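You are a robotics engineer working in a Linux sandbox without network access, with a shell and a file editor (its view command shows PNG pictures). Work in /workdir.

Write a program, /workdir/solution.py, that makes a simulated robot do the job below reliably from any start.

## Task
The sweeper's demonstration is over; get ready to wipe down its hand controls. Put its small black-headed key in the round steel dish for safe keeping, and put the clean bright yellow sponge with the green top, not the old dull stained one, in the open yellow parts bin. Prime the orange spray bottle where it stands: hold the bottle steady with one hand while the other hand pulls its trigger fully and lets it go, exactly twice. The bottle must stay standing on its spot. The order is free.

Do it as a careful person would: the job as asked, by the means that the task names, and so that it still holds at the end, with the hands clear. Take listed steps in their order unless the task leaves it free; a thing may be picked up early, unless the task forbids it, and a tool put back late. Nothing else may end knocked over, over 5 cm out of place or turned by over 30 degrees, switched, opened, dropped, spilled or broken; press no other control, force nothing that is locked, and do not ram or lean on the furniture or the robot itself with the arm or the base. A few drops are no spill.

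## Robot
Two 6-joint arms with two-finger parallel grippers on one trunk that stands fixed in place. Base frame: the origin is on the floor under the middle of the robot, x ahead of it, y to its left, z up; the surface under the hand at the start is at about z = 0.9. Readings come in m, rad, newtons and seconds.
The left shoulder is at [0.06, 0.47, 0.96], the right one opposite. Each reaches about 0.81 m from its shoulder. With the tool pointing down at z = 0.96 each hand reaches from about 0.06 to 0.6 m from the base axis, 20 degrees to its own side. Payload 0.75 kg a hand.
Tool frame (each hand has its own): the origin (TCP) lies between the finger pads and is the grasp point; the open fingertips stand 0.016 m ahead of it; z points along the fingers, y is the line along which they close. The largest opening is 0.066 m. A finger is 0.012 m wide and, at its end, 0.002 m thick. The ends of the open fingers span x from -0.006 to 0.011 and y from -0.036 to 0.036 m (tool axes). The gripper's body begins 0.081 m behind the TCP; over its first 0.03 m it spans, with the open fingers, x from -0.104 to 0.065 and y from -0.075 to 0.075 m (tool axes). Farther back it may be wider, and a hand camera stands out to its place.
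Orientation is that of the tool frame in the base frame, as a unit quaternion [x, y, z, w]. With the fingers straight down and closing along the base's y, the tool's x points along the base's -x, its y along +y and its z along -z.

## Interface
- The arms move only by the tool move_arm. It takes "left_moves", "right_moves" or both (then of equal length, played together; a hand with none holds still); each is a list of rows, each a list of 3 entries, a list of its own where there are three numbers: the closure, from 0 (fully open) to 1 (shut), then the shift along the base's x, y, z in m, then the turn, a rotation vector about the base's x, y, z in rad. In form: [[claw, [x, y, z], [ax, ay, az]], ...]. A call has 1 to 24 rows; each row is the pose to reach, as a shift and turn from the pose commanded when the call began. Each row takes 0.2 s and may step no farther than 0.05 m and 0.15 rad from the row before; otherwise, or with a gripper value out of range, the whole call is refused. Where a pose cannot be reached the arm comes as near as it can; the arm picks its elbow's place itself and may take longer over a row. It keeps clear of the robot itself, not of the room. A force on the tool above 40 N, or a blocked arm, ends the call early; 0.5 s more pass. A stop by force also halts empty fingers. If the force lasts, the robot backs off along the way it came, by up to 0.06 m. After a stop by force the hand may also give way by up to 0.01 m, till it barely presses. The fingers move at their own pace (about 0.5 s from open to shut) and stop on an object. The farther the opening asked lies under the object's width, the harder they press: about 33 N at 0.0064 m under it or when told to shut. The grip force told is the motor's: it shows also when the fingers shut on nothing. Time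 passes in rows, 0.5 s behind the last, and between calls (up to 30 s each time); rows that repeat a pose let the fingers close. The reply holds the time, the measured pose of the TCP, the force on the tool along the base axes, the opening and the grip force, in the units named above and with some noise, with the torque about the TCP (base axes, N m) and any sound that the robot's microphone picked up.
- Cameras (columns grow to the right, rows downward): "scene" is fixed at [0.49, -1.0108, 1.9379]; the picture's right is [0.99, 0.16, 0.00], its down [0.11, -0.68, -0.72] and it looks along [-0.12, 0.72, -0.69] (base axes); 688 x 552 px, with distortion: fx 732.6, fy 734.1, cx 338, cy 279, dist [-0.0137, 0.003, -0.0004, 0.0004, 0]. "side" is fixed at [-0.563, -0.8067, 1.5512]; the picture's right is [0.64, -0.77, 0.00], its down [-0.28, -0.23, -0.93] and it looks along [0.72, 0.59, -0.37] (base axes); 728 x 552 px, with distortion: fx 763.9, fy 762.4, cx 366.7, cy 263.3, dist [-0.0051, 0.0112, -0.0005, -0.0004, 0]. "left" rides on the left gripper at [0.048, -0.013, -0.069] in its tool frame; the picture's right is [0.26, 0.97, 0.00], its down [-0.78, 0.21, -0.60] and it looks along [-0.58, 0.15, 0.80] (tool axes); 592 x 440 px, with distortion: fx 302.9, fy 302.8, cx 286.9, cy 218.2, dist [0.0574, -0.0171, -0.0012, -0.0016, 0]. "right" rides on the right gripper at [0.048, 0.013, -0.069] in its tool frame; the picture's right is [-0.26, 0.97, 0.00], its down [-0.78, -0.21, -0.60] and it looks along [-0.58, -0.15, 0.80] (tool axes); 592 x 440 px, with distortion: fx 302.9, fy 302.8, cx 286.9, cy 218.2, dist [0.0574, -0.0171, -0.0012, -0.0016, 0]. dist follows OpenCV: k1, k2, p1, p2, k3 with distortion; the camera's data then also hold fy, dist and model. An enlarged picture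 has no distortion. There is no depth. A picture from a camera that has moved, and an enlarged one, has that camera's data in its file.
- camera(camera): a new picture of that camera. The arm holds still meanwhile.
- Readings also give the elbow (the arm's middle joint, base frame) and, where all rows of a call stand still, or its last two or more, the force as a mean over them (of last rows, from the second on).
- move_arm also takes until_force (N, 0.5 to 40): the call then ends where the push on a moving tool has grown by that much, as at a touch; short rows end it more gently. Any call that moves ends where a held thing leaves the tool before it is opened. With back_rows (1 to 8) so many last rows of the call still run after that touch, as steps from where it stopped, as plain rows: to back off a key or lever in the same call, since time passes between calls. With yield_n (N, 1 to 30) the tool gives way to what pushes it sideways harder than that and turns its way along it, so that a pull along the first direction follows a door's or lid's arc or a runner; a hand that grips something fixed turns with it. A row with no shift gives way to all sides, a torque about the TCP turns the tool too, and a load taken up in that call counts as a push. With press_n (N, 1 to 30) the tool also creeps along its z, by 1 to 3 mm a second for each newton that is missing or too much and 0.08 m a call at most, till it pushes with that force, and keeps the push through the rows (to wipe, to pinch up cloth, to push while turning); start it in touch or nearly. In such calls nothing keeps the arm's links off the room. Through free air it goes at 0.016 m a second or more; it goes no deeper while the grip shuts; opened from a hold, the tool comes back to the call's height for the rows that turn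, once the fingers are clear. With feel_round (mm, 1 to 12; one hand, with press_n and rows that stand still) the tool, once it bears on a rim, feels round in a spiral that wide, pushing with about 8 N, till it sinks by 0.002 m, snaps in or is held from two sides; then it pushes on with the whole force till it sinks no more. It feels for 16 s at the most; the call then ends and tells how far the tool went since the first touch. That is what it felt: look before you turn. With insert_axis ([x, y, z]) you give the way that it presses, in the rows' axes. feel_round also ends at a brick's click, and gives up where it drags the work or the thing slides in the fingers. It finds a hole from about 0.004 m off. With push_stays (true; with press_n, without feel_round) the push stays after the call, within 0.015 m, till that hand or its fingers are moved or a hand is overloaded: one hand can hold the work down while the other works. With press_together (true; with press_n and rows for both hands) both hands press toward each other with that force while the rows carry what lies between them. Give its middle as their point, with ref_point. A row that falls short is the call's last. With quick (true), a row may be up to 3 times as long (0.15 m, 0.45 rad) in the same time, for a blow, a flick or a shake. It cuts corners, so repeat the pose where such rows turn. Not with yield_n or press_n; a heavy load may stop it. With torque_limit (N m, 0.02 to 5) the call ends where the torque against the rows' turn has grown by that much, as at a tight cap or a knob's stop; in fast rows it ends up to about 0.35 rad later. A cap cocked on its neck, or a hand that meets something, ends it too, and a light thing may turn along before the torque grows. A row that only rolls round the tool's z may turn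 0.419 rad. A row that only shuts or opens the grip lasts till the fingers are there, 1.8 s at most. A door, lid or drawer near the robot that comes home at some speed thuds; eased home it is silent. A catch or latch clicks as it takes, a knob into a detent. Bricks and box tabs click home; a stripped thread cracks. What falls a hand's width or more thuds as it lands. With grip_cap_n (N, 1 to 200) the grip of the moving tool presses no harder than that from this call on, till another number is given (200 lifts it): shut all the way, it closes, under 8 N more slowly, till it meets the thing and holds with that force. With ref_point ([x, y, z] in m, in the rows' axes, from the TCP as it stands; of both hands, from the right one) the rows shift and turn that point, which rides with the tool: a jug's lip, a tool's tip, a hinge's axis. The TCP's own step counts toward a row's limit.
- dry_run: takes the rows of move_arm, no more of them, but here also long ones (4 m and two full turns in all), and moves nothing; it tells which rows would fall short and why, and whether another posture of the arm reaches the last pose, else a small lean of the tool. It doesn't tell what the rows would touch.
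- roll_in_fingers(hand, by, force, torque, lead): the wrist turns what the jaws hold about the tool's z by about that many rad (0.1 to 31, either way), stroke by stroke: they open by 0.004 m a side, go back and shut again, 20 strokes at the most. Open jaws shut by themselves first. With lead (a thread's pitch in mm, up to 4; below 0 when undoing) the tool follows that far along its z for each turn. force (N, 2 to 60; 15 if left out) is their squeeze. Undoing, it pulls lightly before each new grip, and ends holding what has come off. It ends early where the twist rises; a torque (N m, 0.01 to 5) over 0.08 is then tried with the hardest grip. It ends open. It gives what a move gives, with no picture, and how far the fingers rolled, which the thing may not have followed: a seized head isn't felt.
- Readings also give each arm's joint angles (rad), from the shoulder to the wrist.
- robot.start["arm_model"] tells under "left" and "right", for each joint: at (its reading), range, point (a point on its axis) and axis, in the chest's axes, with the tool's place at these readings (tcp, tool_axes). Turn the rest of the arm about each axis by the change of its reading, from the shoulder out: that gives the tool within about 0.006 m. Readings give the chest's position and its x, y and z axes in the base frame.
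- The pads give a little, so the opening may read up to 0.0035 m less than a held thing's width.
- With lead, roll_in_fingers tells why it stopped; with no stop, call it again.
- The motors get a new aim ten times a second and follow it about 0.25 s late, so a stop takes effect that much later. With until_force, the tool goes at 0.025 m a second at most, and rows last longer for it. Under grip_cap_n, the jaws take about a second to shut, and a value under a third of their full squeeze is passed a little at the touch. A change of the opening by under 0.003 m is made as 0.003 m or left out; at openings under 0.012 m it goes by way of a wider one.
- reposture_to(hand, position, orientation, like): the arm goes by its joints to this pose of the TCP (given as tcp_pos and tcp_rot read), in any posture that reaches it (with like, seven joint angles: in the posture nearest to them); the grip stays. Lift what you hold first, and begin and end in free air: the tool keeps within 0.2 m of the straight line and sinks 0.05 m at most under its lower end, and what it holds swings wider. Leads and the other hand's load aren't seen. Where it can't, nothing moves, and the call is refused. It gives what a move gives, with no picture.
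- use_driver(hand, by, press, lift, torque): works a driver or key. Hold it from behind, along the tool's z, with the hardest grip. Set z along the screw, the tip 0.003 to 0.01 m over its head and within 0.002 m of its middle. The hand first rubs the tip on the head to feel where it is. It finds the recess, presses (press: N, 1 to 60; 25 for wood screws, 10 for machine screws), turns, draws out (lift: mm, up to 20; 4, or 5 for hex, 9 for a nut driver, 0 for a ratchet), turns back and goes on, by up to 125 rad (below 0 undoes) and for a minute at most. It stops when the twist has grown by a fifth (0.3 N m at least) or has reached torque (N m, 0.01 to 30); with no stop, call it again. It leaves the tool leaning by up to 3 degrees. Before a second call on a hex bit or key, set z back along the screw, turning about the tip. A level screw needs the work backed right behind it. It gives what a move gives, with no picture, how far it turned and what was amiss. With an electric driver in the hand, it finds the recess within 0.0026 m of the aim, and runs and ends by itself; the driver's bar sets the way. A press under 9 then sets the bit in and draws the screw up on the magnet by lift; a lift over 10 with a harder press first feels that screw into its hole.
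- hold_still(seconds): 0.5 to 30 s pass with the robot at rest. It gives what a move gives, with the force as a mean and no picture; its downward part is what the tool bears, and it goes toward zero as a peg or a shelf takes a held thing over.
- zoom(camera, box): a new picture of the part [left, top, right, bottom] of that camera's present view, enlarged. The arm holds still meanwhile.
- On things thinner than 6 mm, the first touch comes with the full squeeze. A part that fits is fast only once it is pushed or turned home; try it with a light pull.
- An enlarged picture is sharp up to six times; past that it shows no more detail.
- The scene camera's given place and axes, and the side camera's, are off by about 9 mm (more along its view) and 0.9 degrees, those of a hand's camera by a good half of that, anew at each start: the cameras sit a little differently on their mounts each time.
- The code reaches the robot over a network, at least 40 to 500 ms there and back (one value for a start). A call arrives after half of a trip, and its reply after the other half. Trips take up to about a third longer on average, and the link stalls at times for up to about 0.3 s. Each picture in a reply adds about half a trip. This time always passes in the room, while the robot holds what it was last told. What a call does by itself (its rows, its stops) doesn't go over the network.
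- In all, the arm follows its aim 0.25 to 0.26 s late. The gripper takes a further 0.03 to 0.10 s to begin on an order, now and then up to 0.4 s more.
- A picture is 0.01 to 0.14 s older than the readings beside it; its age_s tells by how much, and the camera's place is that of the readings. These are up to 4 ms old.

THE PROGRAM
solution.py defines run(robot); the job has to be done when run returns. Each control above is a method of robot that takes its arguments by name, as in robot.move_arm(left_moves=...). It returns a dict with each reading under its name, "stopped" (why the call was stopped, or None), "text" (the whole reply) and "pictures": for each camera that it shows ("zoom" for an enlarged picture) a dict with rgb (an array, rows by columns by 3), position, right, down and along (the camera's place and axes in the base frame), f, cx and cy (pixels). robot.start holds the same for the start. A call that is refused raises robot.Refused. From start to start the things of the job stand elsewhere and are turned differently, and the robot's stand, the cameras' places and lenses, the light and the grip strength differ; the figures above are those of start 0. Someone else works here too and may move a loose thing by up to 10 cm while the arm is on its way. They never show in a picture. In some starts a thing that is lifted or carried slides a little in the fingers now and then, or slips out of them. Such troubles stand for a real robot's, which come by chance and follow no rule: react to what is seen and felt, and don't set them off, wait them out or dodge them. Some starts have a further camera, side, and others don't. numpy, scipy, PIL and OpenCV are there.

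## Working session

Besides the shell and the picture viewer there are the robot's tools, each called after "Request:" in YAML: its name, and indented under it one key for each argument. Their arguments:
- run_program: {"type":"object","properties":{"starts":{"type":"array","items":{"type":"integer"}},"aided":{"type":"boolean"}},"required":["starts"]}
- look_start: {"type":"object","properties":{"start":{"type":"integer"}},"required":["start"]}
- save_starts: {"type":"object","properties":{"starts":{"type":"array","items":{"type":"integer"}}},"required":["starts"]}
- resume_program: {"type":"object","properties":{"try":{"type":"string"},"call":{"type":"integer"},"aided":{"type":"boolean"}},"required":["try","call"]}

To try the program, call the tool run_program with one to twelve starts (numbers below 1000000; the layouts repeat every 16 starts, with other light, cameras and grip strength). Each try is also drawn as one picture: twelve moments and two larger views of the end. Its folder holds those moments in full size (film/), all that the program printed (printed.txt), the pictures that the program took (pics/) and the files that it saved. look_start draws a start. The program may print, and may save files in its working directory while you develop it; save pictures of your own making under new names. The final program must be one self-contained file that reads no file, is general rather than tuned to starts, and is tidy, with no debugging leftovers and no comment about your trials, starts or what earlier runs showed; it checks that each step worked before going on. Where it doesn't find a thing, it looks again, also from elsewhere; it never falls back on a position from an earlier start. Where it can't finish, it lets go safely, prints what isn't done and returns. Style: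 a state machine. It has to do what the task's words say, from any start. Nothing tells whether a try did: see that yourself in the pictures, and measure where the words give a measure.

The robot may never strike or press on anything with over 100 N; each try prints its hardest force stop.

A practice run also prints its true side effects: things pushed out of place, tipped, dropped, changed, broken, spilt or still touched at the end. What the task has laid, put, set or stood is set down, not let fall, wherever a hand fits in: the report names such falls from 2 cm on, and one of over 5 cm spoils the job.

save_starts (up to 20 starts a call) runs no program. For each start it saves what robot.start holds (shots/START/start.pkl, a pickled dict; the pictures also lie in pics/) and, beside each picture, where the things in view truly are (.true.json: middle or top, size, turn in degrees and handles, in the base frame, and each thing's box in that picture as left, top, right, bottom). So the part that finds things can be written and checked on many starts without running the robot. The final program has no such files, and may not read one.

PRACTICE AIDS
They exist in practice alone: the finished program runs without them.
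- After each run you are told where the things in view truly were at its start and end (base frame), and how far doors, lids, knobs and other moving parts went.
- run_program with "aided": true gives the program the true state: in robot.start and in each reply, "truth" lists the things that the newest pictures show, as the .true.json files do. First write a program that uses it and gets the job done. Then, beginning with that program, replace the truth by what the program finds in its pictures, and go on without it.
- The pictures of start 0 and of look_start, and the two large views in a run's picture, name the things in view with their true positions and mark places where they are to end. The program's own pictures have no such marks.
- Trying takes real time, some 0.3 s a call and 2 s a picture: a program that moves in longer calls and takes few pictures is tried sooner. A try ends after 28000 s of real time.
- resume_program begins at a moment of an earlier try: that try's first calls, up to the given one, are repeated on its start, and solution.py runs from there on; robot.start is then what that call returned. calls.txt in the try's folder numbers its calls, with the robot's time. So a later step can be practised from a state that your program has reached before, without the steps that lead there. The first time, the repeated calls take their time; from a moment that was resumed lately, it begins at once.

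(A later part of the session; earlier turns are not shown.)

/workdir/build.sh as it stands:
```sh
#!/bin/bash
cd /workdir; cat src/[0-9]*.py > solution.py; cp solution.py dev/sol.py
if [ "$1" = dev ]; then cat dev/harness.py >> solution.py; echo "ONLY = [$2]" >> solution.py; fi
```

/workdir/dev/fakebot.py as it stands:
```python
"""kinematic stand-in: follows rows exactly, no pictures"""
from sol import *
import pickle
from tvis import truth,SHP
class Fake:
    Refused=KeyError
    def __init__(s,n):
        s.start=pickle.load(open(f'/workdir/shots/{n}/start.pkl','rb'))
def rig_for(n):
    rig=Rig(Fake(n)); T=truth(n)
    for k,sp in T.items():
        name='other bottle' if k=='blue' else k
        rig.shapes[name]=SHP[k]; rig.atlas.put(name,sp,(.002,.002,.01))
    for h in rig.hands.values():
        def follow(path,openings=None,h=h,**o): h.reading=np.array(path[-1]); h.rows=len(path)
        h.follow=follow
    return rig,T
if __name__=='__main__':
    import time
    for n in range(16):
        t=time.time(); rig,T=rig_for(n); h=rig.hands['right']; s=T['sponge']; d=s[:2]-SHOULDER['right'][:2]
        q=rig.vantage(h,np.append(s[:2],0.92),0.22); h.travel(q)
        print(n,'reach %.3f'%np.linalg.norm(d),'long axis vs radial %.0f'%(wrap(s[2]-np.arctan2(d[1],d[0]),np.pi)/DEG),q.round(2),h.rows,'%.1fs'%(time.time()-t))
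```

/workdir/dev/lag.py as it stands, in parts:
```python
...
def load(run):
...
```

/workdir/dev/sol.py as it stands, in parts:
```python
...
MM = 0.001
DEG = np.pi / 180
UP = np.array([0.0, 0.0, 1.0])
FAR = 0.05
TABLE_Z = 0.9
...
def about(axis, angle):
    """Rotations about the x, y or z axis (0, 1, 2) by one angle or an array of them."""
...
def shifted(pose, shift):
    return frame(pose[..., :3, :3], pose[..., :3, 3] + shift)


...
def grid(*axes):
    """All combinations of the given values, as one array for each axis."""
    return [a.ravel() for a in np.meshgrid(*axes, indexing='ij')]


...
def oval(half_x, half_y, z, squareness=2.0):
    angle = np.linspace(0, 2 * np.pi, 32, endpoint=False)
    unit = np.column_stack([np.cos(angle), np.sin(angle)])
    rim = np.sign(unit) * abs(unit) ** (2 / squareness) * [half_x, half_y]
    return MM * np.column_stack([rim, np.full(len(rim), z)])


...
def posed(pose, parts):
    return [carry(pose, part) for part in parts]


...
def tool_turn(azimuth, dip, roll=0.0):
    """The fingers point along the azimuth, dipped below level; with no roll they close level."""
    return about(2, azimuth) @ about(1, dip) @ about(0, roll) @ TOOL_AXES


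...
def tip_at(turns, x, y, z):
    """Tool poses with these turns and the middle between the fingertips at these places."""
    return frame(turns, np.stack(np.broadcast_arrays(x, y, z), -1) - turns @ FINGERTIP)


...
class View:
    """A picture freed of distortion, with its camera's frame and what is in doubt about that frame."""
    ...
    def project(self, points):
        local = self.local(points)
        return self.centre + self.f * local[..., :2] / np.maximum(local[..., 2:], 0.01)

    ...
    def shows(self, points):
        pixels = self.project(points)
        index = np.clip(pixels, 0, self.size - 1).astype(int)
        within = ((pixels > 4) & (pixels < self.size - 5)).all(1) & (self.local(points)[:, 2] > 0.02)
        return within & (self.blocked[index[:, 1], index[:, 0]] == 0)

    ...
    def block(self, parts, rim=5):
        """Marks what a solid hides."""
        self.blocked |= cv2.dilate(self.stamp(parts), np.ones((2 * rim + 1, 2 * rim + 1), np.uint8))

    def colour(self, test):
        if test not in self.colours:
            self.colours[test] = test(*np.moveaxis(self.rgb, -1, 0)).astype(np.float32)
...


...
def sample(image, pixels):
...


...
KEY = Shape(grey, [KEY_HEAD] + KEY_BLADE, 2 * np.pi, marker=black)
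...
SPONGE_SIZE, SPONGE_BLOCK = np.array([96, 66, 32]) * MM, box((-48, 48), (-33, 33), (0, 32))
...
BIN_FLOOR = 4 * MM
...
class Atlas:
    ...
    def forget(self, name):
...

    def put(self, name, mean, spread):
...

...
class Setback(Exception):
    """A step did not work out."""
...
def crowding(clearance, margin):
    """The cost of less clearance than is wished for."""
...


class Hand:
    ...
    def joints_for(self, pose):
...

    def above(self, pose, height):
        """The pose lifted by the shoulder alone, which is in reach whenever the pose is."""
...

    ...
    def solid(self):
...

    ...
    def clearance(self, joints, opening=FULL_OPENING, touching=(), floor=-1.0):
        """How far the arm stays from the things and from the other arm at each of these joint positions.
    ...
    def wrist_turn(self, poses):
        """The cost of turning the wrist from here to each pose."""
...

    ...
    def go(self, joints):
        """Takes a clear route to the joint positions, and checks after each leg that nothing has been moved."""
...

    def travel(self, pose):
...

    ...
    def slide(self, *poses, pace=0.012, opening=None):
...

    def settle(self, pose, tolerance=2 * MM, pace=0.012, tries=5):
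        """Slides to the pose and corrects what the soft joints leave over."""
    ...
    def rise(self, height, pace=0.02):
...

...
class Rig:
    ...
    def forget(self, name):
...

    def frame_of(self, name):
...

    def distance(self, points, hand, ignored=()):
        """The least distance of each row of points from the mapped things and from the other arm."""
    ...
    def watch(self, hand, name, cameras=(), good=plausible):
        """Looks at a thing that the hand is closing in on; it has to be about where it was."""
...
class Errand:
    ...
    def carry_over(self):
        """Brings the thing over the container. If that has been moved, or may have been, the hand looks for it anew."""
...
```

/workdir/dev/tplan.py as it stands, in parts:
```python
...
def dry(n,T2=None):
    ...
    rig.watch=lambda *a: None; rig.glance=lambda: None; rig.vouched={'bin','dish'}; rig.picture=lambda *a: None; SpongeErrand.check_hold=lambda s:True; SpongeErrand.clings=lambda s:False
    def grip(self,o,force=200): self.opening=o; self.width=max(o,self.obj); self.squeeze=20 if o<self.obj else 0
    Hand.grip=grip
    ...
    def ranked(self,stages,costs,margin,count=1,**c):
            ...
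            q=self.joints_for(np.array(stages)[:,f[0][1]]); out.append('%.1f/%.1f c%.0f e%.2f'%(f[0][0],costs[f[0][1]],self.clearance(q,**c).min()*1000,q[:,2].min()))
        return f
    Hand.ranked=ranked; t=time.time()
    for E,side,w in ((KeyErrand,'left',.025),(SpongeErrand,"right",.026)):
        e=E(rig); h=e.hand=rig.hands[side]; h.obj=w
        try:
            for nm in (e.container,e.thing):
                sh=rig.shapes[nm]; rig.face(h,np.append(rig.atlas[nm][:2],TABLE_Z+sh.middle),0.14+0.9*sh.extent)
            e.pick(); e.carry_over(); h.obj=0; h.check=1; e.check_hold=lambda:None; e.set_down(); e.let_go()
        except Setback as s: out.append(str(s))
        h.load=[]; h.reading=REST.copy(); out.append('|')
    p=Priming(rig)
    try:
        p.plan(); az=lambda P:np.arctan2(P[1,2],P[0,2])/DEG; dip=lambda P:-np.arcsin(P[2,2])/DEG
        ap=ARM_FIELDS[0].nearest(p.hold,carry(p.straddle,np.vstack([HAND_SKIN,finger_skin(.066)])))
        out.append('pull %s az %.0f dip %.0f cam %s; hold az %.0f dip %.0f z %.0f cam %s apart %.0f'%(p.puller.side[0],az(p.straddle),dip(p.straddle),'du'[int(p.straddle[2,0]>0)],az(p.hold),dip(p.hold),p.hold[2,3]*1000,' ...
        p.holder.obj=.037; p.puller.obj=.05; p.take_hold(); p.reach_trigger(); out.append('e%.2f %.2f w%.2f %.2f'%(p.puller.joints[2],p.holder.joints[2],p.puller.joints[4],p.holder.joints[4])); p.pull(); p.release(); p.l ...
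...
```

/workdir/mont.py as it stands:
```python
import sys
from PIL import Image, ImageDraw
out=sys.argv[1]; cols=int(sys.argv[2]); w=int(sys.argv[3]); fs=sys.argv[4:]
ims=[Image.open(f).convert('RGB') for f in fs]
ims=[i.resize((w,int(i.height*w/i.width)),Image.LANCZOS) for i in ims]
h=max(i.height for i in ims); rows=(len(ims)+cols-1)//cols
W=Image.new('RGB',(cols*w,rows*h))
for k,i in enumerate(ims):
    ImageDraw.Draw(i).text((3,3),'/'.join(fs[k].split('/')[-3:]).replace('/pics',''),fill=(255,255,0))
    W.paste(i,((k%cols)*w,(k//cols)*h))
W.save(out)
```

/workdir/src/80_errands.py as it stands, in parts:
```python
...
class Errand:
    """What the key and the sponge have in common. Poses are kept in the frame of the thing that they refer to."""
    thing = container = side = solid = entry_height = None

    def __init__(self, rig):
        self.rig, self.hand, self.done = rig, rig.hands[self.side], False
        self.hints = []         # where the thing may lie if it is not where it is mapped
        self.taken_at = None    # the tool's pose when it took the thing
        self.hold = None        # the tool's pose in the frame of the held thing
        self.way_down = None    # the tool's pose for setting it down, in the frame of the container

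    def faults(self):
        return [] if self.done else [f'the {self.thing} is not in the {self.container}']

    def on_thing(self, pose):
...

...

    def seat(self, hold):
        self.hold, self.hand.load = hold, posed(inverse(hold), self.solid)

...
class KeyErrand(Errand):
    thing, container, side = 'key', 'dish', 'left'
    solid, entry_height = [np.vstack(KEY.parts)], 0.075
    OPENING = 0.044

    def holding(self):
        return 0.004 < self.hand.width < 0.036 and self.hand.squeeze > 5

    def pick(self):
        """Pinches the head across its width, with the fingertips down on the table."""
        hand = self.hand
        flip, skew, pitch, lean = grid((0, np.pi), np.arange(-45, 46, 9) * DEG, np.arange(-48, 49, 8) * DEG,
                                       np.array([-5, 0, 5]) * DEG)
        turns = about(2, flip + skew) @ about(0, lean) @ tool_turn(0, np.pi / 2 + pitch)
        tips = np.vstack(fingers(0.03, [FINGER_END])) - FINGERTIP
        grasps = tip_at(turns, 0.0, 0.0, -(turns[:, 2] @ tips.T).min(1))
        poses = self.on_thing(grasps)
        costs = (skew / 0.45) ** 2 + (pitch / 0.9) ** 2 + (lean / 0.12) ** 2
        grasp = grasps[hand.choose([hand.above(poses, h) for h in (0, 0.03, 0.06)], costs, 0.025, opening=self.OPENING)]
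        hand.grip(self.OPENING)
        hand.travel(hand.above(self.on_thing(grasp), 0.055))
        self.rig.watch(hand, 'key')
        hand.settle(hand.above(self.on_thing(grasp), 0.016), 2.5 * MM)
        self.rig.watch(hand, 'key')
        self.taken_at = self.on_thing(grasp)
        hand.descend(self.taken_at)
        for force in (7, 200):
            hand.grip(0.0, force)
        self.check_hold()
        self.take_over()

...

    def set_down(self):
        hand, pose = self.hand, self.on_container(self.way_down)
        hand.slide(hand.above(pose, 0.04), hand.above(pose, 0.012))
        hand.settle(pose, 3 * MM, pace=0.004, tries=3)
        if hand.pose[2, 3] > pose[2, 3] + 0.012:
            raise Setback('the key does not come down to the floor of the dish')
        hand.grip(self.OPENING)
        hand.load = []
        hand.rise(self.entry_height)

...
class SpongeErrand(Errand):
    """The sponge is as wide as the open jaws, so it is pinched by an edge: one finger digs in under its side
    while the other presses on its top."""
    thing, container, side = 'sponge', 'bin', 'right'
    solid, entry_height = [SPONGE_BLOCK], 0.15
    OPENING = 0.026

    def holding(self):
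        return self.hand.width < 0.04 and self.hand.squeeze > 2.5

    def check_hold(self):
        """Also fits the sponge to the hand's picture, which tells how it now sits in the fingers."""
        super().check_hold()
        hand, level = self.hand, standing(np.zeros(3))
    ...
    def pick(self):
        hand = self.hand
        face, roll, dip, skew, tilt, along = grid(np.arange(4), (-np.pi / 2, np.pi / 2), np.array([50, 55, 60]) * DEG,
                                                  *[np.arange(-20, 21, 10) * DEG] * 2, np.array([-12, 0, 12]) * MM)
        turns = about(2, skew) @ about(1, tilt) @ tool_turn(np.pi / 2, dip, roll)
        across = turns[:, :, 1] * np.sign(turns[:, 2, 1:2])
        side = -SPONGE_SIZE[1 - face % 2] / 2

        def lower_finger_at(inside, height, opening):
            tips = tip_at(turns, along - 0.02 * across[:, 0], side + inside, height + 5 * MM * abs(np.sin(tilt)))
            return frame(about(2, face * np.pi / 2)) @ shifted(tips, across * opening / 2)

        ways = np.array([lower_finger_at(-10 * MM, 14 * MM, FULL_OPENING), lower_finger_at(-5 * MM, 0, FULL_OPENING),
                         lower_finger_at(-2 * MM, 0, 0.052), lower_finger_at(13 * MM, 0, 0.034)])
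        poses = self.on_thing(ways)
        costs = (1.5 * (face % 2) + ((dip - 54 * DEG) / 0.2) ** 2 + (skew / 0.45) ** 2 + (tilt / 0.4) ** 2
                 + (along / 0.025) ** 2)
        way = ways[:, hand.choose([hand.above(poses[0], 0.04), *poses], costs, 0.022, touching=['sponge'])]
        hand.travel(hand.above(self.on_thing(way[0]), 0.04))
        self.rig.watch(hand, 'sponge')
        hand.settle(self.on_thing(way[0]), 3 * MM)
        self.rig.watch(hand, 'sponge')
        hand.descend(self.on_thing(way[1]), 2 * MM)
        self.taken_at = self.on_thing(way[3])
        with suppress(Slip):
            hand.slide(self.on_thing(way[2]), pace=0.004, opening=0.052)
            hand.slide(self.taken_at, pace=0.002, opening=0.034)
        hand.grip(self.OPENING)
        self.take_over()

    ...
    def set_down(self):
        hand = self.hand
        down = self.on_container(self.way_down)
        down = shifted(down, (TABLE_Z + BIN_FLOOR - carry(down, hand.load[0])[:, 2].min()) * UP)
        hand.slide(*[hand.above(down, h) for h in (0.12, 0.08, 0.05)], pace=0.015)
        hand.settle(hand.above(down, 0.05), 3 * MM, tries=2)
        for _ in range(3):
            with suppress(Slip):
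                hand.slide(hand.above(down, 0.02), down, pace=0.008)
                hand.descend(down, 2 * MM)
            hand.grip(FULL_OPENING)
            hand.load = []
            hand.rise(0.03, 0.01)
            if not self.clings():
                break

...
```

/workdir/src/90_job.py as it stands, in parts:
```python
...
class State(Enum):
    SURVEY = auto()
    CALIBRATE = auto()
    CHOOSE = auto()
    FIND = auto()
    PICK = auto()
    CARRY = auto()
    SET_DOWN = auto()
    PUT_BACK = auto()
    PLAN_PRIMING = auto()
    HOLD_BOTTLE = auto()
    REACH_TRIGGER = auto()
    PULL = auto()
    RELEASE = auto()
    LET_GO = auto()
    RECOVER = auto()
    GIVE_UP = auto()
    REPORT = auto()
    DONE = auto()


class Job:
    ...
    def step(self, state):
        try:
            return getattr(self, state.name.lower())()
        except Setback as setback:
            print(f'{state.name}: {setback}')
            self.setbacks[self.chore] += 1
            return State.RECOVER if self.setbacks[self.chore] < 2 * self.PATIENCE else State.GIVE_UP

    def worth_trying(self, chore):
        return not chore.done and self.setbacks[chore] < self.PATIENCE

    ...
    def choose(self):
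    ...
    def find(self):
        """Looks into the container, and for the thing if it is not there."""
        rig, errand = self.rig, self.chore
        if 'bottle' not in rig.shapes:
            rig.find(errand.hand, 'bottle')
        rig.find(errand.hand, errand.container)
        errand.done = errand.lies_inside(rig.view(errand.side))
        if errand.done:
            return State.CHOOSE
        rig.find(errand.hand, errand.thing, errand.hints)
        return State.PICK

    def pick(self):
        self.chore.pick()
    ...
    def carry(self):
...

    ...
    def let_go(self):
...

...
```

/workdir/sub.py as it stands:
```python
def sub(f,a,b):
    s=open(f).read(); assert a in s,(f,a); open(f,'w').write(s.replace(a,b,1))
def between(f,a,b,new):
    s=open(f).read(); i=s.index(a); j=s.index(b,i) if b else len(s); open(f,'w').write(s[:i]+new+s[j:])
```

```bash
cd /workdir && awk '/== PICK Sponge/{p=1} /== CHOOSE/{if(p)exit} p' runs/026_start3/trace.txt | grep -v "bottle\|dish\|camera scene\|key" | cut -c1-170
```

```text
== PICK SpongeErrand at call 79, 79 s
     plan right cost 2.06 own 1.96 clear [48. 32. 27. 24. 20.] q [ 0.73  0.61  1.02 -0.51  1.19 -0.06] 0.9s
  #80 r 12 rows tcp [ 0.556 -0.154  0.978] w 66.0 g 0 F 24 q [ 0.71  0.63  1.   -0.46  1.22  0.02]  
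     bin 0.92 0.73 625 [0.2 -0.1 0.4|0.0 -0.1 -0.1] at 0.504 -0.396 111 chi [0]
     sponge 0.98 0.82 243 [-0.3 0.3 0.0|0.0 -0.0 0.2] at 0.583 -0.165 146 chi [0]
  #82 camera right
     sponge 0.93 1.00 865 [2.9 0.9 -0.1|0.5 0.3 -0.3] at 0.587 -0.164 145 chi [1]
  #83 r 4 rows tcp [ 0.56  -0.154  0.942] w 66.0 g 0 F 24 q [ 0.7   0.7   0.99 -0.44  1.22  0.01]  
     settle miss (tool) [2.2 1.4 1.2]
  #84 camera right
     sponge 0.65 0.90 580 [3.6 0.3 -0.5|0.1 0.1 0.2] at 0.588 -0.165 146 chi [2]
  #85 r 5 rows tcp [ 0.561 -0.159  0.928] w 65.8 g 0 F 18 q [ 0.7   0.7   1.02 -0.45  1.19  0.01]  
  #86 r 2 rows tcp [ 0.565 -0.157  0.929] w 66.0 g 0 F 25 q [ 0.69  0.72  0.99 -0.44  1.19  0.01]  
  #87 r 2 rows tcp [ 0.565 -0.156  0.928] w 65.3 g 0 F 20 q [ 0.69  0.71  1.   -0.45  1.18  0.02]  
  #88 r 2 rows tcp [ 0.565 -0.158  0.925] w 51.0 g 0 F 14 q [ 0.69  0.72  1.01 -0.46  1.18  0.03]  
  #89 r 4 rows tcp [ 0.569 -0.156  0.922] w 32.8 g 6 F 2 q [ 0.68  0.73  0.99 -0.44  1.18  0.01]  stopped in row 4 (right hand): the held thing left the tool; the command
  #90 r 2 rows tcp [ 0.569 -0.157  0.923] w 25.3 g 8 F 8 q [ 0.69  0.73  0.99 -0.44  1.18  0.01]  stopped in row 2 (right hand): the held thing left the tool; the command
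  #91 r 2 rows tcp [ 0.569 -0.156  0.924] w 25.1 g 8 F 4 q [ 0.69  0.73  0.99 -0.44  1.18  0.01]  
  #92 r 5 rows tcp [ 0.571 -0.155  0.969] w 24.4 g 5 F 9 q [ 0.68  0.66  0.98 -0.44  1.18  0.01]  
  #93 camera right
     held fit 0.33 0.65 250 [-6. -4.  1. -5. -2. -3.]
     held None centre in tool [  5.6 -19.9  25.6]
== CARRY SpongeErrand at call 93, 96 s
  #94 r 4 rows tcp [ 0.568 -0.159  1.044] w 24.4 g 6 F 7 q [ 0.68  0.54  0.97 -0.44  1.19  0.01]  
     bin 0.92 0.73 625 [0.3 0.1 0.4|0.1 -0.1 -0.0] at 0.505 -0.396 111 chi [0]
     plan right cost 2.01 own 1.76 clear [19. 26. 24.] q [ 0.22  0.39  1.38 -0.2   1.3  -0.01] 2.2s
  #96 r 12 rows tcp [ 0.509 -0.41   1.114] w 24.4 g 6 F 18 q [ 0.19  0.07  1.36 -0.14  1.33  0.08]  
     bin 0.90 0.55 462 [0.6 -0.4 -0.2|-0.0 0.0 0.0] at 0.506 -0.396 111 chi [0]
  #98 camera right
     held fit 0.48 0.68 330 [-8. -3.  1. -5. -2. -2.]
     held None centre in tool [  4.2 -24.6  34.7]
  #99 camera right
     bin 0.89 0.55 457 [0.6 -0.4 -0.3|-0.0 0.0 0.0] at 0.506 -0.396 111 chi [0]
== SET_DOWN SpongeErrand at call 100, 104 s
  #101 r 8 rows tcp [ 0.527 -0.41   1.02 ] w 24.4 g 5 F 12 q [ 0.18  0.27  1.36 -0.13  1.34  0.06]  
     settle miss (tool) [-0.4  1.4  2.1]
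  #102 r 8 rows tcp [ 0.531 -0.407  0.967] w 24.4 g 5 F 16 q [ 0.19  0.38  1.36 -0.14  1.34  0.07]  
  #103 r 2 rows tcp [ 0.531 -0.407  0.967] w 65.8 g 0 F 13 q [ 0.19  0.38  1.36 -0.14  1.34  0.07]  
  #104 r 4 rows tcp [ 0.53  -0.407  0.996] w 65.8 g 0 F 8 q [ 0.19  0.32  1.36 -0.14  1.34  0.07]  
  #105 camera right
  #106 r 2 rows tcp [ 0.53  -0.407  0.997] w 35.6 g 0 F 8 q [ 0.19  0.32  1.36 -0.14  1.34  0.07]  
  #107 camera right
  #108 r 2 rows tcp [ 0.53  -0.407  0.998] w 65.8 g 0 F 8 q [ 0.19  0.32  1.36 -0.14  1.34  0.07]  
     clings False
  #109 r 2 rows tcp [ 0.53  -0.407  0.998] w 65.8 g 0 F 9 q [ 0.19  0.32  1.36 -0.14  1.34  0.07]  
  #110 r 3 rows tcp [ 0.524 -0.408  1.048] w 65.8 g 0 F 8 q [ 0.19  0.21  1.36 -0.14  1.34  0.07]  
== FIND SpongeErrand at call 110, 116 s
     plan right cost 0.31 own 0.23 clear [50.] q [ 0.17  0.01  1.02 -0.18  1.8  -1.64] 0.0s
  #111 r 14 rows tcp [ 0.438 -0.44   1.221] w 65.8 g 0 F 7 q [ 0.13  0.02  1.02 -0.11  1.82 -1.55]  
     bin 0.92 0.73 625 [0.0 0.4 0.3|0.0 -0.0 0.1] at 0.505 -0.396 111 chi [0]
  #113 camera right
     bin 0.83 0.67 695 [-6.5 -4.4 -0.4|0.0 0.2 -0.8] at 0.499 -0.400 110 chi [0]
  #114 camera right
     inside True
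```

```bash
cd /workdir && python mont.py pics/a.png 3 560 runs/026_start31/fit_028_left.jpg runs/026_start31/fit_048_left.jpg runs/026_start31/fit_068_left.jpg runs/026_start3/fit_084_right.jpg runs/026_start3/fit_093_held.jpg runs/026_start3/fit_098_held.jpg
```

```text
(no output)
```

View /workdir/pics/a.png

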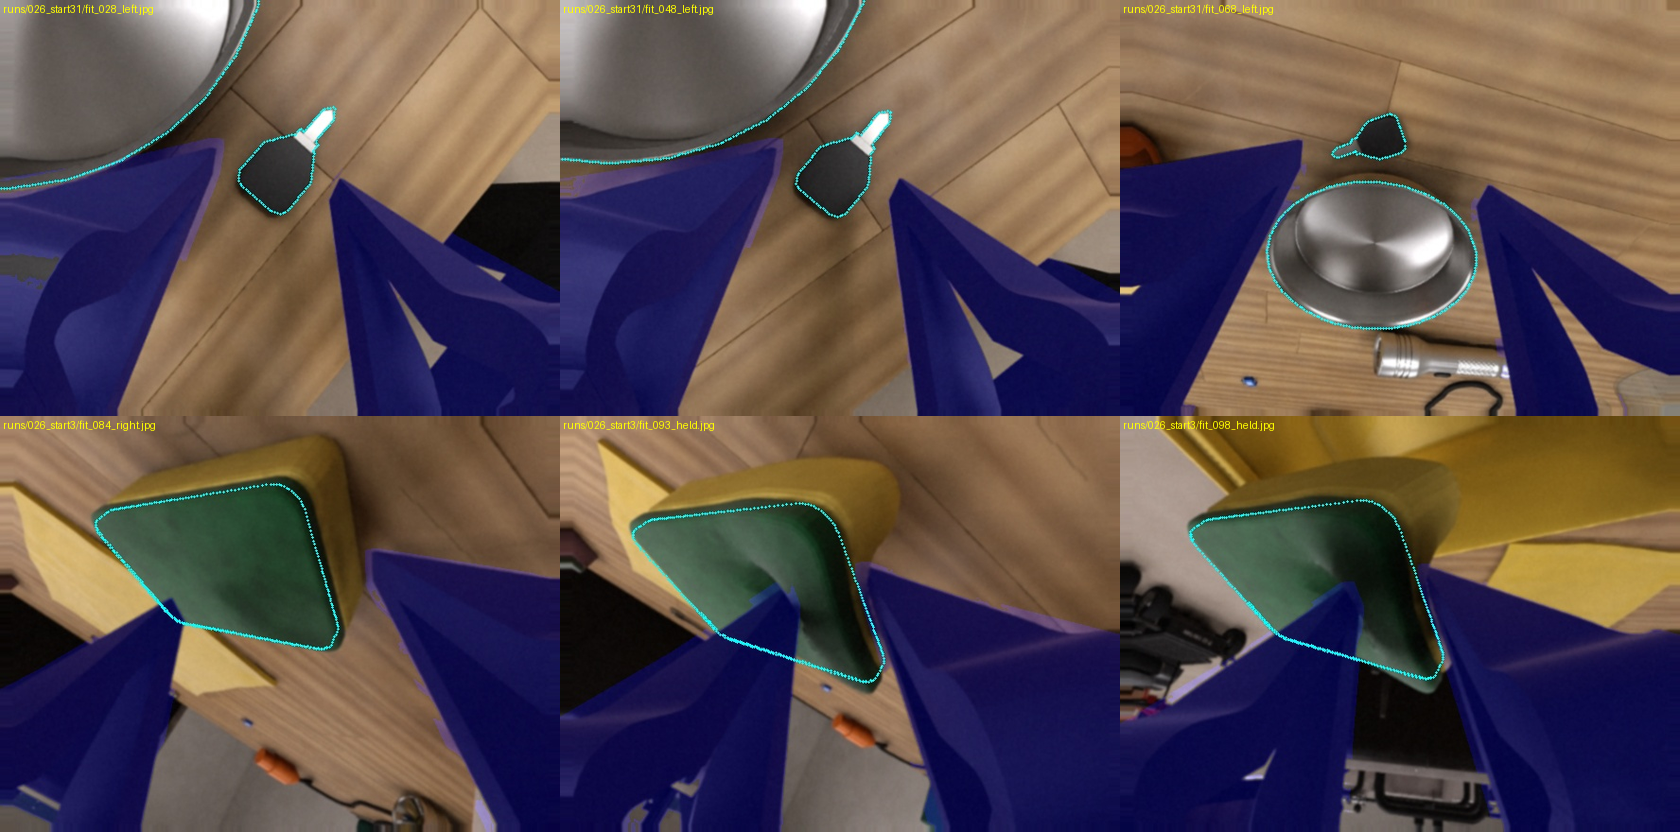

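```bash
cd /workdir && python - <<'EOF'
from sub import *
f='src/80_errands.py'
sub(f,'''    thing = container = side = solid = entry_height = None
''','''    thing = container = side = solid = entry_height = None
    comfort = None              # the cost up to which a grasp is taken without making room for it
    give = None                 # how far below the thing's top the fingers are sent to drag it
''')
sub(f,'''        self.taken_at = None    # the tool's pose when it took the thing
''','''        self.drags = 0
        self.grasp = None       # the tool's poses for taking it, in its frame
        self.taken_at = None    # the tool's pose when it took the thing
''')
sub(f,'''    def seat(self, hold):
''','''    def plan_grasp(self):
        """Tells whether there is a grasp with room enough. The more often room was made, the less will do."""
        for cost, grasp in self.grasps():
            self.grasp = grasp
            return cost < self.comfort + 1.5 * self.drags
        return False

    def open_spot(self):
        """The shift that takes the thing to where the table is bare and nothing stands close by."""
        heading, length = grid(np.arange(0, 360, 20) * DEG, (0.035, 0.05, 0.065))
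        shifts = about(2, heading)[:, :, 0] * length[:, None]
        place, radius = self.rig.frame_of(self.thing)[:3, 3], 15 + self.rig.shapes[self.thing].extent / 2 / MM
        discs = place + shifts[:, None] + np.vstack([oval(radius, radius, 0), oval(radius / 2, radius / 2, 0)])
        view = self.rig.view(self.side)
        view.block(posed(self.on_thing(np.eye(4)), self.solid))
        shown = view.shows(discs.reshape(-1, 3)).reshape(discs.shape[:2])
        bare = np.where(shown, 1 - sample(view.colour(grey), view.project(discs)), 0.8).mean(1)
        room = self.rig.distance(discs + 0.04 * UP, self.hand, [self.thing])
        return shifts[np.argmin(6 * (1 - bare) + crowding(room, FAR) + 10 * length)]

    def drag_clear(self):
        """Presses the shut fingertips on the thing and draws it into the open."""
        hand, top = self.hand, self.solid[0][:, 2].max()
        self.drags += 1
        shift = self.open_spot()
        azimuth, dip, roll = grid(np.arange(0, 360, 15) * DEG, np.arange(42, 91, 12) * DEG, (0, np.pi))
        touches = tip_at(tool_turn(azimuth, dip, roll), 0.0, 0.0, top + 5 * MM * np.cos(dip))
        poses = self.on_thing(touches)
        stages = [hand.above(poses, 0.045), poses, shifted(poses, shift)]
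        costs = np.cos(dip) ** 2 + hand.wrist_turn(poses)
        touch = touches[hand.choose(stages, costs, 0.02, opening=0.0, touching=[self.thing])]
        hand.travel(hand.above(self.on_thing(touch), 0.045))
        self.rig.watch(hand, self.thing)
        hand.grip(0.0)
        hand.settle(hand.above(self.on_thing(touch), 0.012))
        pressed = shifted(self.on_thing(touch), -self.give * UP)
        self.hints = [(pressed[:3, 3] + shift)[:2]]
        self.rig.forget(self.thing)
        with suppress(Slip):
            hand.slide(pressed, shifted(pressed, shift), pace=0.004)
        hand.rise(0.03, 0.01)

    def seat(self, hold):
''')
sub(f,'''    solid, entry_height = [np.vstack(KEY.parts)], 0.075
''','''    solid, entry_height, comfort, give = [np.vstack(KEY.parts)], 0.075, 1.8, 6 * MM
''')
between(f,'''    def pick(self):
        """Pinches the head''','''        hand.grip(self.OPENING)
        hand.travel(''','''    def grasps(self):
        """The head is pinched across its width, with both fingertips down on the table."""
        hand = self.hand
        flip, skew, pitch = grid((0, np.pi), np.arange(-24, 25, 6) * DEG, np.arange(-48, 49, 8) * DEG)
        turns = about(2, flip + skew) @ tool_turn(0, np.pi / 2 + pitch)
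        grasps = tip_at(turns, 0.0, 0.0, 5 * MM * abs(np.sin(pitch)))
        stages = [hand.above(self.on_thing(grasps), h) for h in (0, 0.03, 0.06)]
        costs = (skew / 0.35) ** 2 + (pitch / 0.9) ** 2
        return [(cost, grasps[k]) for cost, k in hand.ranked(stages, costs, 0.025, opening=self.OPENING)]

    def pick(self):
        hand, grasp = self.hand, self.grasp
''')
sub(f,'''    solid, entry_height = [SPONGE_BLOCK], 0.15
''','''    solid, entry_height, comfort, give = [SPONGE_BLOCK], 0.15, 4.5, 10 * MM
''')
sub(f,'''    def pick(self):
        hand = self.hand
        face,''','''    def grasps(self):
        hand = self.hand
        face,''')
sub(f,'''        way = ways[:, hand.choose([hand.above(poses[0], 0.04), *poses], costs, 0.022, touching=['sponge'])]
''','''        stages = [hand.above(poses[0], 0.04), *poses]
        return [(cost, ways[:, k]) for cost, k in hand.ranked(stages, costs, 0.022, touching=['sponge'])]

    def pick(self):
        hand, way = self.hand, self.grasp
''')
sub(f,'''        down = shifted(down, (TABLE_Z + BIN_FLOOR - carry(down, hand.load[0])[:, 2].min()) * UP)
''','''        corners = carry(down, hand.load[0])[:, 2]
        touching = shifted(down, (TABLE_Z + BIN_FLOOR - corners.min()) * UP)
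        flatter = shifted(touching, -np.arange(0, max(np.ptp(corners) - 0.044, MM), 0.004)[:, None] * UP)
        down = flatter[np.cumprod(hand.clearance(hand.joints_for(flatter)) > 0.01)[1:].sum()]
''')
sub(f,'''    def set_down(self):
        hand = self.hand
        down =''','''    def set_down(self):
        """From where its far edge touches, the sponge is bent down as flat as the bin lets the hand go."""
        hand = self.hand
        down =''')
sub(f,'''        hand.slide(*[hand.above(down, h) for h in (0.12, 0.08, 0.05)], pace=0.015)
        hand.settle(hand.above(down, 0.05), 3 * MM, tries=2)
''','''        hand.slide(*[hand.above(touching, h) for h in (0.12, 0.08, 0.05)], pace=0.015)
        hand.settle(hand.above(touching, 0.05), 3 * MM, tries=2)
''')
sub(f,'''hand.slide(hand.above(down, 0.02), down, pace=0.008)''','''hand.slide(hand.above(touching, 0.02), touching, down, pace=0.008)''')
f='src/90_job.py'
sub(f,'''    PICK = auto()
''','''    MAKE_ROOM = auto()
    PICK = auto()
''')
sub(f,'''        return State.PICK

''','''        return State.PICK if errand.plan_grasp() else State.MAKE_ROOM

    def make_room(self):
        self.chore.drag_clear()
        raise Setback(f'the {self.chore.thing} had to be drawn into the open')

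''')
EOF
sed -i 's/e.pick(); e.carry_over()/ok=e.plan_grasp(); out.append("" if ok else "CRAMPED"); e.grasp is not None and e.pick(); e.carry_over()/' dev/tplan.py; ./build.sh; python dev/tplan.py $(seq 0 15) 2>&1 | cut -c1-110
```

```text
0 0.0/0.0 c42 e1.39  0.1/0.0 c29 e1.85 | 0.8/0.5 c18 e2.03  1.7/1.3 c19 e1.96 | pull r az -96 dip 6 cam d; hol
1 0.2/0.1 c33 e1.91  0.2/0.0 c18 e1.81 | 1.2/0.8 c17 e1.35  2.0/1.5 c16 e1.58 | pull r az -90 dip 6 cam d; hol
2 0.2/0.1 c27 e1.63  0.1/0.0 c21 e1.92 | 0.4/0.3 c23 e1.88  1.6/0.6 c13 e1.87 | pull l az -102 dip 12 cam d; h
3 0.1/0.0 c28 e1.10  0.1/0.0 c21 e1.47 | 2.1/2.0 c20 e1.02  2.5/2.3 c21 e1.26 | pull l az -102 dip 6 cam d; ho
4 0.1/0.0 c45 e1.07  0.1/0.0 c25 e1.38 | 0.8/0.4 c17 e1.33  2.2/1.8 c19 e1.64 | pull r az 90 dip 6 cam d; hold
5 0.1/0.0 c24 e1.29  0.1/0.0 c21 e1.27 | 0.5/0.4 c21 e1.88  2.4/1.9 c19 e0.89 | pull r az 102 dip 24 cam d; ho
Traceback (most recent call last):
  File "/workdir/dev/tplan.py", line 38, in <module>
    for n in map(int,sys.argv[1:]): dry(n)
                                    ~~~^^^
  File "/workdir/dev/tplan.py", line 24, in dry
    ok=e.plan_grasp(); out.append("" if ok else "CRAMPED"); e.grasp is not None and e.pick(); e.carry_over(); 
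                                                                                              ~~~~~~~~~~~~^^
  File "/workdir/dev/sol.py", line 1433, in carry_over
    self.way_down = self.plan_way_down()
                    ~~~~~~~~~~~~~~~~~~^^
  File "/workdir/dev/sol.py", line 1494, in plan_way_down
    ways = lying @ frame(origin=(-0.01, 0, 0)) @ self.hold
           ~~~~~~~~~~~~~~~~~~~~~~~~~~~~~~~~~~~~^~~~~~~~~~~
ValueError: matmul: Input operand 1 does not have enough dimensions (has 0, gufunc core with signature (n?,k),
```

```bash
cd /workdir && python - <<'EOF'
from sub import *
f='src/90_job.py'
sub(f,'''        self.chore.drag_clear()
        raise Setback(f'the {self.chore.thing} had to be drawn into the open')
''','''        self.setbacks[self.chore] += 1
        self.chore.drag_clear()
        self.chore.let_go()
        return State.CHOOSE
''')
f='dev/tplan.py'
sub(f,'''ok=e.plan_grasp(); out.append("" if ok else "CRAMPED"); e.grasp is not None and e.pick(); e.carry_over()''','''
            while not e.plan_grasp():
                sp=rig.atlas[e.thing]; sh=rig.shapes[e.thing]; h.obj=0; e.drag_clear(); out.append('DRAG %s'%((e.hints[0]-sp[:2])*1000).round()); e.let_go(); h.obj=w
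                rig.shapes[e.thing]=sh; rig.atlas.put(e.thing,np.append(e.hints[0],sp[2]),(.002,.002,.01))
                if e.drags>3: raise Setback('drags')
            e.pick(); e.carry_over()'''[13:])
sub(f,'''    def grip(self,o''','''    def view(cam,*a,**k):
        v=View(dict(rgb=np.full((440,592,3),(150,117,82),np.uint8),f=300,cx=296,cy=220,right=[1,0,0],down=[0,-1,0],along=[0,0,-1],position=[.45,0,2.5])); return v
    rig.view=view
    def grip(self,o''')
EOF
./build.sh; python dev/tplan.py 6 15 2>&1 | cut -c1-210; cat dev/trand.py; python dev/trand.py 1 16 key | cut -c1-150
```

```text
6 0.2/0.1 c21 e1.37 DRAG [-66.   0.] 0.1/0.0 c25 e1.56 0.3/0.1 c26 e0.85 | 0.4/0.3 c21 e1.80 1.6/0.7 c13 e1.54 | pull r az -96 dip 6 cam d; hold az 180 dip -0 z 138 cam d apart 23 e1.37 1.52 w0.71 1.10 4.4s
15 3.5/1.8 c9 e1.61 0.1/0.1 c18 e1.67 DRAG [-59.  22.] 0.1/0.0 c49 e1.95 0.1/0.0 c29 e1.19 | 1.5/1.1 c20 e0.80 3.0/2.1 c13 e1.48 | pull r az 102 dip 6 cam d; hold az 0 dip 10 z 139 cam u apart 29 e0.85 1.69 w0.
"""dry planning with one thing moved by up to 10 cm"""
from tplan import *
import tplan
rng=np.random.default_rng(int(sys.argv[1]))
for k in range(int(sys.argv[2])):
    n=k%16; T=truth(n); name=sys.argv[3] if len(sys.argv)>3 else rng.choice(['bottle','bin','dish','key','sponge'])
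    R=dict(bottle=.06,bin=.13,dish=.078,key=.03,sponge=.055,blue=.06)
    for _ in range(99):
        a=rng.uniform(0,2*np.pi); sp=T[name]+[*(rng.uniform(.05,.1)*np.array([np.cos(a),np.sin(a)])),rng.uniform(-.3,.3)]
        if sp[0]<.63 and sp[0]>.33 and all(np.linalg.norm(sp[:2]-T[o][:2])>R[o]+R[name] for o in T if o!=name): break
    else: continue
    print(name,sp.round(2),end=' '); dry(n,{name:sp})
key [ 0.43  0.09 -1.62] 0 0.0/0.0 c39 e1.02 0.1/0.0 c29 e1.85 | 0.8/0.5 c18 e2.03 1.7/1.3 c19 e1.96 | pull r az -96 dip 6 cam d; hold az 180 dip -0 z 
key [ 0.46  0.23 -1.55] 1 0.1/0.0 c27 e1.46 0.1/0.0 c25 e1.68 | 1.2/0.8 c17 e1.35 2.0/1.5 c16 e1.58 | pull r az -90 dip 6 cam d; hold az 180 dip -0 z 
key [ 0.39  0.17 -1.42] 2 0.0/0.0 c34 e1.55 0.1/0.0 c28 e1.72 | 0.4/0.3 c23 e1.88 1.6/0.6 c13 e1.87 | pull l az -102 dip 12 cam d; hold az -10 dip -0 
key [ 0.46  0.18 -1.28] 3 0.1/0.0 c25 e1.16 0.0/0.0 c30 e1.23 | 2.1/2.0 c20 e1.02 2.5/2.3 c21 e1.26 | pull l az -102 dip 6 cam d; hold az 0 dip 10 z 1
key [ 0.55  0.09 -1.55] 4 0.8/0.3 c28 e0.76 0.4/0.1 c17 e1.69 | 0.8/0.4 c17 e1.33 2.2/1.8 c19 e1.64 | pull r az 90 dip 6 cam d; hold az -20 dip -0 z 1
key [ 0.46  0.22 -1.29] 5 0.0/0.0 c29 e1.40 0.1/0.0 c28 e1.17 | 0.5/0.4 c21 e1.88 2.4/1.9 c19 e0.89 | pull r az 102 dip 24 cam d; hold az -10 dip -0 z
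key [ 0.41  0.16 -1.5 ] 6 0.1/0.0 c30 e1.42 1.5/0.3 c14 e0.69 | 0.4/0.3 c21 e1.80 1.6/0.7 c13 e1.54 | pull r az -96 dip 6 cam d; hold az 180 dip -0 z 
key [ 0.43  0.13 -1.32] 7 0.1/0.0 c29 e1.37 0.1/0.0 c25 e1.47 | 0.4/0.3 c23 e1.52 1.7/0.8 c13 e1.27 | pull l az 102 dip 18 cam d; hold az -170 dip -0 
key [ 0.59  0.18 -1.6 ] 8 1.1/0.6 c19 e0.87 0.4/0.3 c20 e1.33 | 0.3/0.3 c23 e1.27 1.6/0.7 c13 e1.09 | pull l az 96 dip 6 cam d; hold az 180 dip -0 z 1
key [ 0.45  0.24 -1.36] 9 0.1/0.0 c42 e1.53 0.1/0.0 c28 e1.89 | 0.5/0.4 c21 e1.40 2.2/1.9 c19 e1.52 | pull r az 102 dip 6 cam d; hold az 0 dip 10 z 13
key [ 0.37  0.23 -1.37] 10 0.1/0.0 c25 e1.79 0.1/0.0 c27 e1.35 | 0.5/0.4 c23 e0.94 2.2/0.5 c9 e1.57 | pull l az -102 dip 6 cam d; hold az 30 dip -0 z 
key [ 0.44  0.26 -1.42] 11 0.2/0.1 c30 e1.76 0.2/0.0 c18 e1.45 | 1.6/0.2 c15 e0.73 1.6/1.0 c17 e0.92 | pull r az -90 dip -6 cam u; hold az 120 dip -10
key [ 0.48  0.15 -1.39] 12 0.0/0.0 c50 e1.04 0.1/0.0 c28 e0.94 | 1.3/0.4 c18 e0.67 2.2/1.9 c19 e1.30 | pull l az 90 dip 12 cam d; hold az 180 dip 10 z
key [ 0.44  0.21 -1.36] 13 0.1/0.0 c34 e1.48 0.1/0.0 c28 e1.33 | 0.4/0.3 c23 e1.39 1.6/0.7 c13 e1.82 | pull r az -96 dip 6 cam d; hold az 180 dip -0 z
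key [ 0.46  0.21 -1.48] 14 0.1/0.0 c28 e1.37 0.5/0.4 c20 e0.90 | 1.5/0.8 c20 e0.71 3.2/2.3 c13 e1.11 | pull l az 114 dip -6 cam d; hold az -70 dip -0 
key [ 0.4   0.17 -1.7 ] 15 0.1/0.0 c39 e1.50 0.1/0.0 c29 e1.19 | 1.5/1.1 c20 e0.80 3.0/2.1 c13 e1.48 | pull r az 102 dip 6 cam d; hold az 0 dip 10 z 1
```

```bash
cd /workdir && python - <<'EOF'
from sub import *
f='src/80_errands.py'
between(f,"        place, radius = self.rig.frame_of(self.thing)","    def drag_clear(self):",'''        spots = self.rig.frame_of(self.thing)[:3, 3] + shifts[:, None]
        radius = 15 + self.rig.shapes[self.thing].extent / 2 / MM
        ground = spots + np.vstack([oval(radius, radius, 0), oval(radius / 2, radius / 2, 0)])
        air = spots + np.vstack([oval(radius, radius, 40), oval(60, 60, 110)])
        view = self.rig.view(self.side)
        view.block(posed(self.on_thing(np.eye(4)), self.solid))
        shown = view.shows(ground.reshape(-1, 3)).reshape(ground.shape[:2])
        foreign = np.where(shown, sample(view.colour(grey), view.project(ground)), 0.2).mean(1)
        return shifts[np.argmin(6 * foreign + crowding(self.rig.distance(air, self.hand, [self.thing]), 0.03) + 10 * length)]

''')
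EOF
./build.sh; python dev/tplan.py 6 15 2>&1 | cut -c1-110; ./build.sh dev 0,1
```

```text
6 0.2/0.1 c21 e1.37 DRAG [-62.  22.] 0.1/0.0 c24 e1.52 1.3/0.4 c20 e0.64 | 0.4/0.3 c21 e1.80 1.6/0.7 c13 e1.54
15 3.5/1.8 c9 e1.61 0.1/0.1 c18 e1.67 DRAG [-59.  22.] 0.1/0.0 c49 e1.95 0.1/0.0 c29 e1.19 | 1.5/1.1 c20 e0.80
```

Request:
run_program:
  starts: [31,6,3]

```text
start 31: the program ran to its end; ended at 123 s after 111 calls; force stops 0; side effects: none; picture: runs/027_start31/film.png
truly, at the start (base frame, m): sweeper key middle [0.42, 0.249, 0.903], turned -180.0 degrees; steel parts dish middle [0.526, 0.262, 0.921], turned 91.0 degrees; sponge middle [0.423, -0.066, 0.916]; parts bin middle [0.421, -0.291, 0.962], turned 170.0 degrees; degreaser spray middle [0.529, 0.064, 1.035], turned 156.0 degrees; degreaser spray trigger middle [0.563, 0.049, 1.125], turned to -0.0 degrees (shut 0.0, open 20.0); glass cleaner spray trigger middle [0.636, -0.383, 1.125], turned to -0.0 degrees (shut 0.0, open 20.0); glass cleaner spray middle [0.67, -0.37, 1.035], turned 20.0 degrees
truly, at the end (base frame, m): sweeper key middle [0.529, 0.245, 0.917], turned -168.0 degrees; steel parts dish middle [0.526, 0.262, 0.921], turned 91.0 degrees; sponge middle [0.412, -0.324, 0.92]; parts bin middle [0.421, -0.291, 0.962], turned 170.0 degrees; degreaser spray middle [0.529, 0.064, 1.035], turned 156.0 degrees; degreaser spray trigger middle [0.563, 0.049, 1.125], turned to -0.0 degrees (shut 0.0, open 20.0); glass cleaner spray trigger middle [0.636, -0.383, 1.125], turned to -0.0 degrees (shut 0.0, open 20.0)
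truly, parts that move: degreaser spray trigger turns from 0 (shut) to 20 (open) degrees: -0 at the start, -0 to -0 on the way, -0 at the end; glass cleaner spray trigger turns from 0 (shut) to 20 (open) degrees: -0 at the start, -0 to -0 on the way, -0 at the end
The job is done.
max force 32 heard []

start 6: the program ran to its end; ended at 162 s after 110 calls; force stops 0; side effects: none; picture: runs/027_start6/film.png
truly, at the start (base frame, m): sweeper key middle [0.47, 0.149, 0.903], turned -180.0 degrees; steel parts dish middle [0.571, 0.182, 0.921], turned 5.0 degrees; sponge middle [0.439, -0.14, 0.916]; parts bin middle [0.51, -0.362, 0.962], turned 95.0 degrees; degreaser spray middle [0.474, 0.035, 1.035], turned -4.0 degrees; degreaser spray trigger middle [0.437, 0.037, 1.125], turned to -0.0 degrees (shut 0.0, open 20.0); glass cleaner spray trigger middle [0.686, -0.483, 1.125], turned to -0.0 degrees (shut 0.0, open 20.0)
truly, at the end (base frame, m): sweeper key middle [0.574, 0.181, 0.917], turned -166.0 degrees; steel parts dish middle [0.571, 0.182, 0.921], turned 5.0 degrees; sponge middle [0.551, -0.345, 0.92]; parts bin middle [0.51, -0.362, 0.962], turned 95.0 degrees; degreaser spray middle [0.474, 0.035, 1.035], turned -4.0 degrees; degreaser spray trigger middle [0.437, 0.037, 1.125], turned to -0.0 degrees (shut 0.0, open 20.0); glass cleaner spray trigger middle [0.686, -0.483, 1.125], turned to -0.0 degrees (shut 0.0, open 20.0)
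truly, parts that move: degreaser spray trigger turns from 0 (shut) to 20 (open) degrees: -0 at the start, -0 to -0 on the way, -0 at the end; glass cleaner spray trigger turns from 0 (shut) to 20 (open) degrees: -0 at the start, -0 to -0 on the way, -0 at the end
The job is done.
max force 28 heard []

start 3: the program ran to its end; ended at 111 s after 103 calls; force stops 0; side effects: none; picture: runs/027_start3/film.png
truly, at the start (base frame, m): sweeper key middle [0.47, 0.099, 0.903], turned -180.0 degrees; steel parts dish middle [0.512, 0.304, 0.921], turned 32.0 degrees; sponge middle [0.588, -0.168, 0.916]; parts bin middle [0.508, -0.399, 0.962], turned -160.0 degrees; degreaser spray middle [0.553, 0.029, 1.035], turned -155.0 degrees; degreaser spray trigger middle [0.586, 0.045, 1.125], turned to -0.0 degrees (shut 0.0, open 20.0); glass cleaner spray trigger middle [0.686, -0.533, 1.125], turned to -0.0 degrees (shut 0.0, open 20.0)
truly, at the end (base frame, m): sweeper key middle [0.514, 0.299, 0.917], turned -158.0 degrees; steel parts dish middle [0.512, 0.304, 0.921], turned 32.0 degrees; sponge middle [0.536, -0.433, 0.92]; parts bin middle [0.527, -0.451, 0.962], turned -160.0 degrees; degreaser spray middle [0.553, 0.029, 1.035], turned -155.0 degrees; degreaser spray trigger middle [0.586, 0.045, 1.125], turned to -0.0 degrees (shut 0.0, open 20.0); glass cleaner spray trigger middle [0.686, -0.533, 1.125], turned to -0.0 degrees (shut 0.0, open 20.0)
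truly, parts that move: degreaser spray trigger turns from 0 (shut) to 20 (open) degrees: -0 at the start, -0 to -0 on the way, -0 at the end; glass cleaner spray trigger turns from 0 (shut) to 20 (open) degrees: -0 at the start, -0 to -0 on the way, -0 at the end
FIND: the bin has been moved
The job is done.
max force 24 heard []
```

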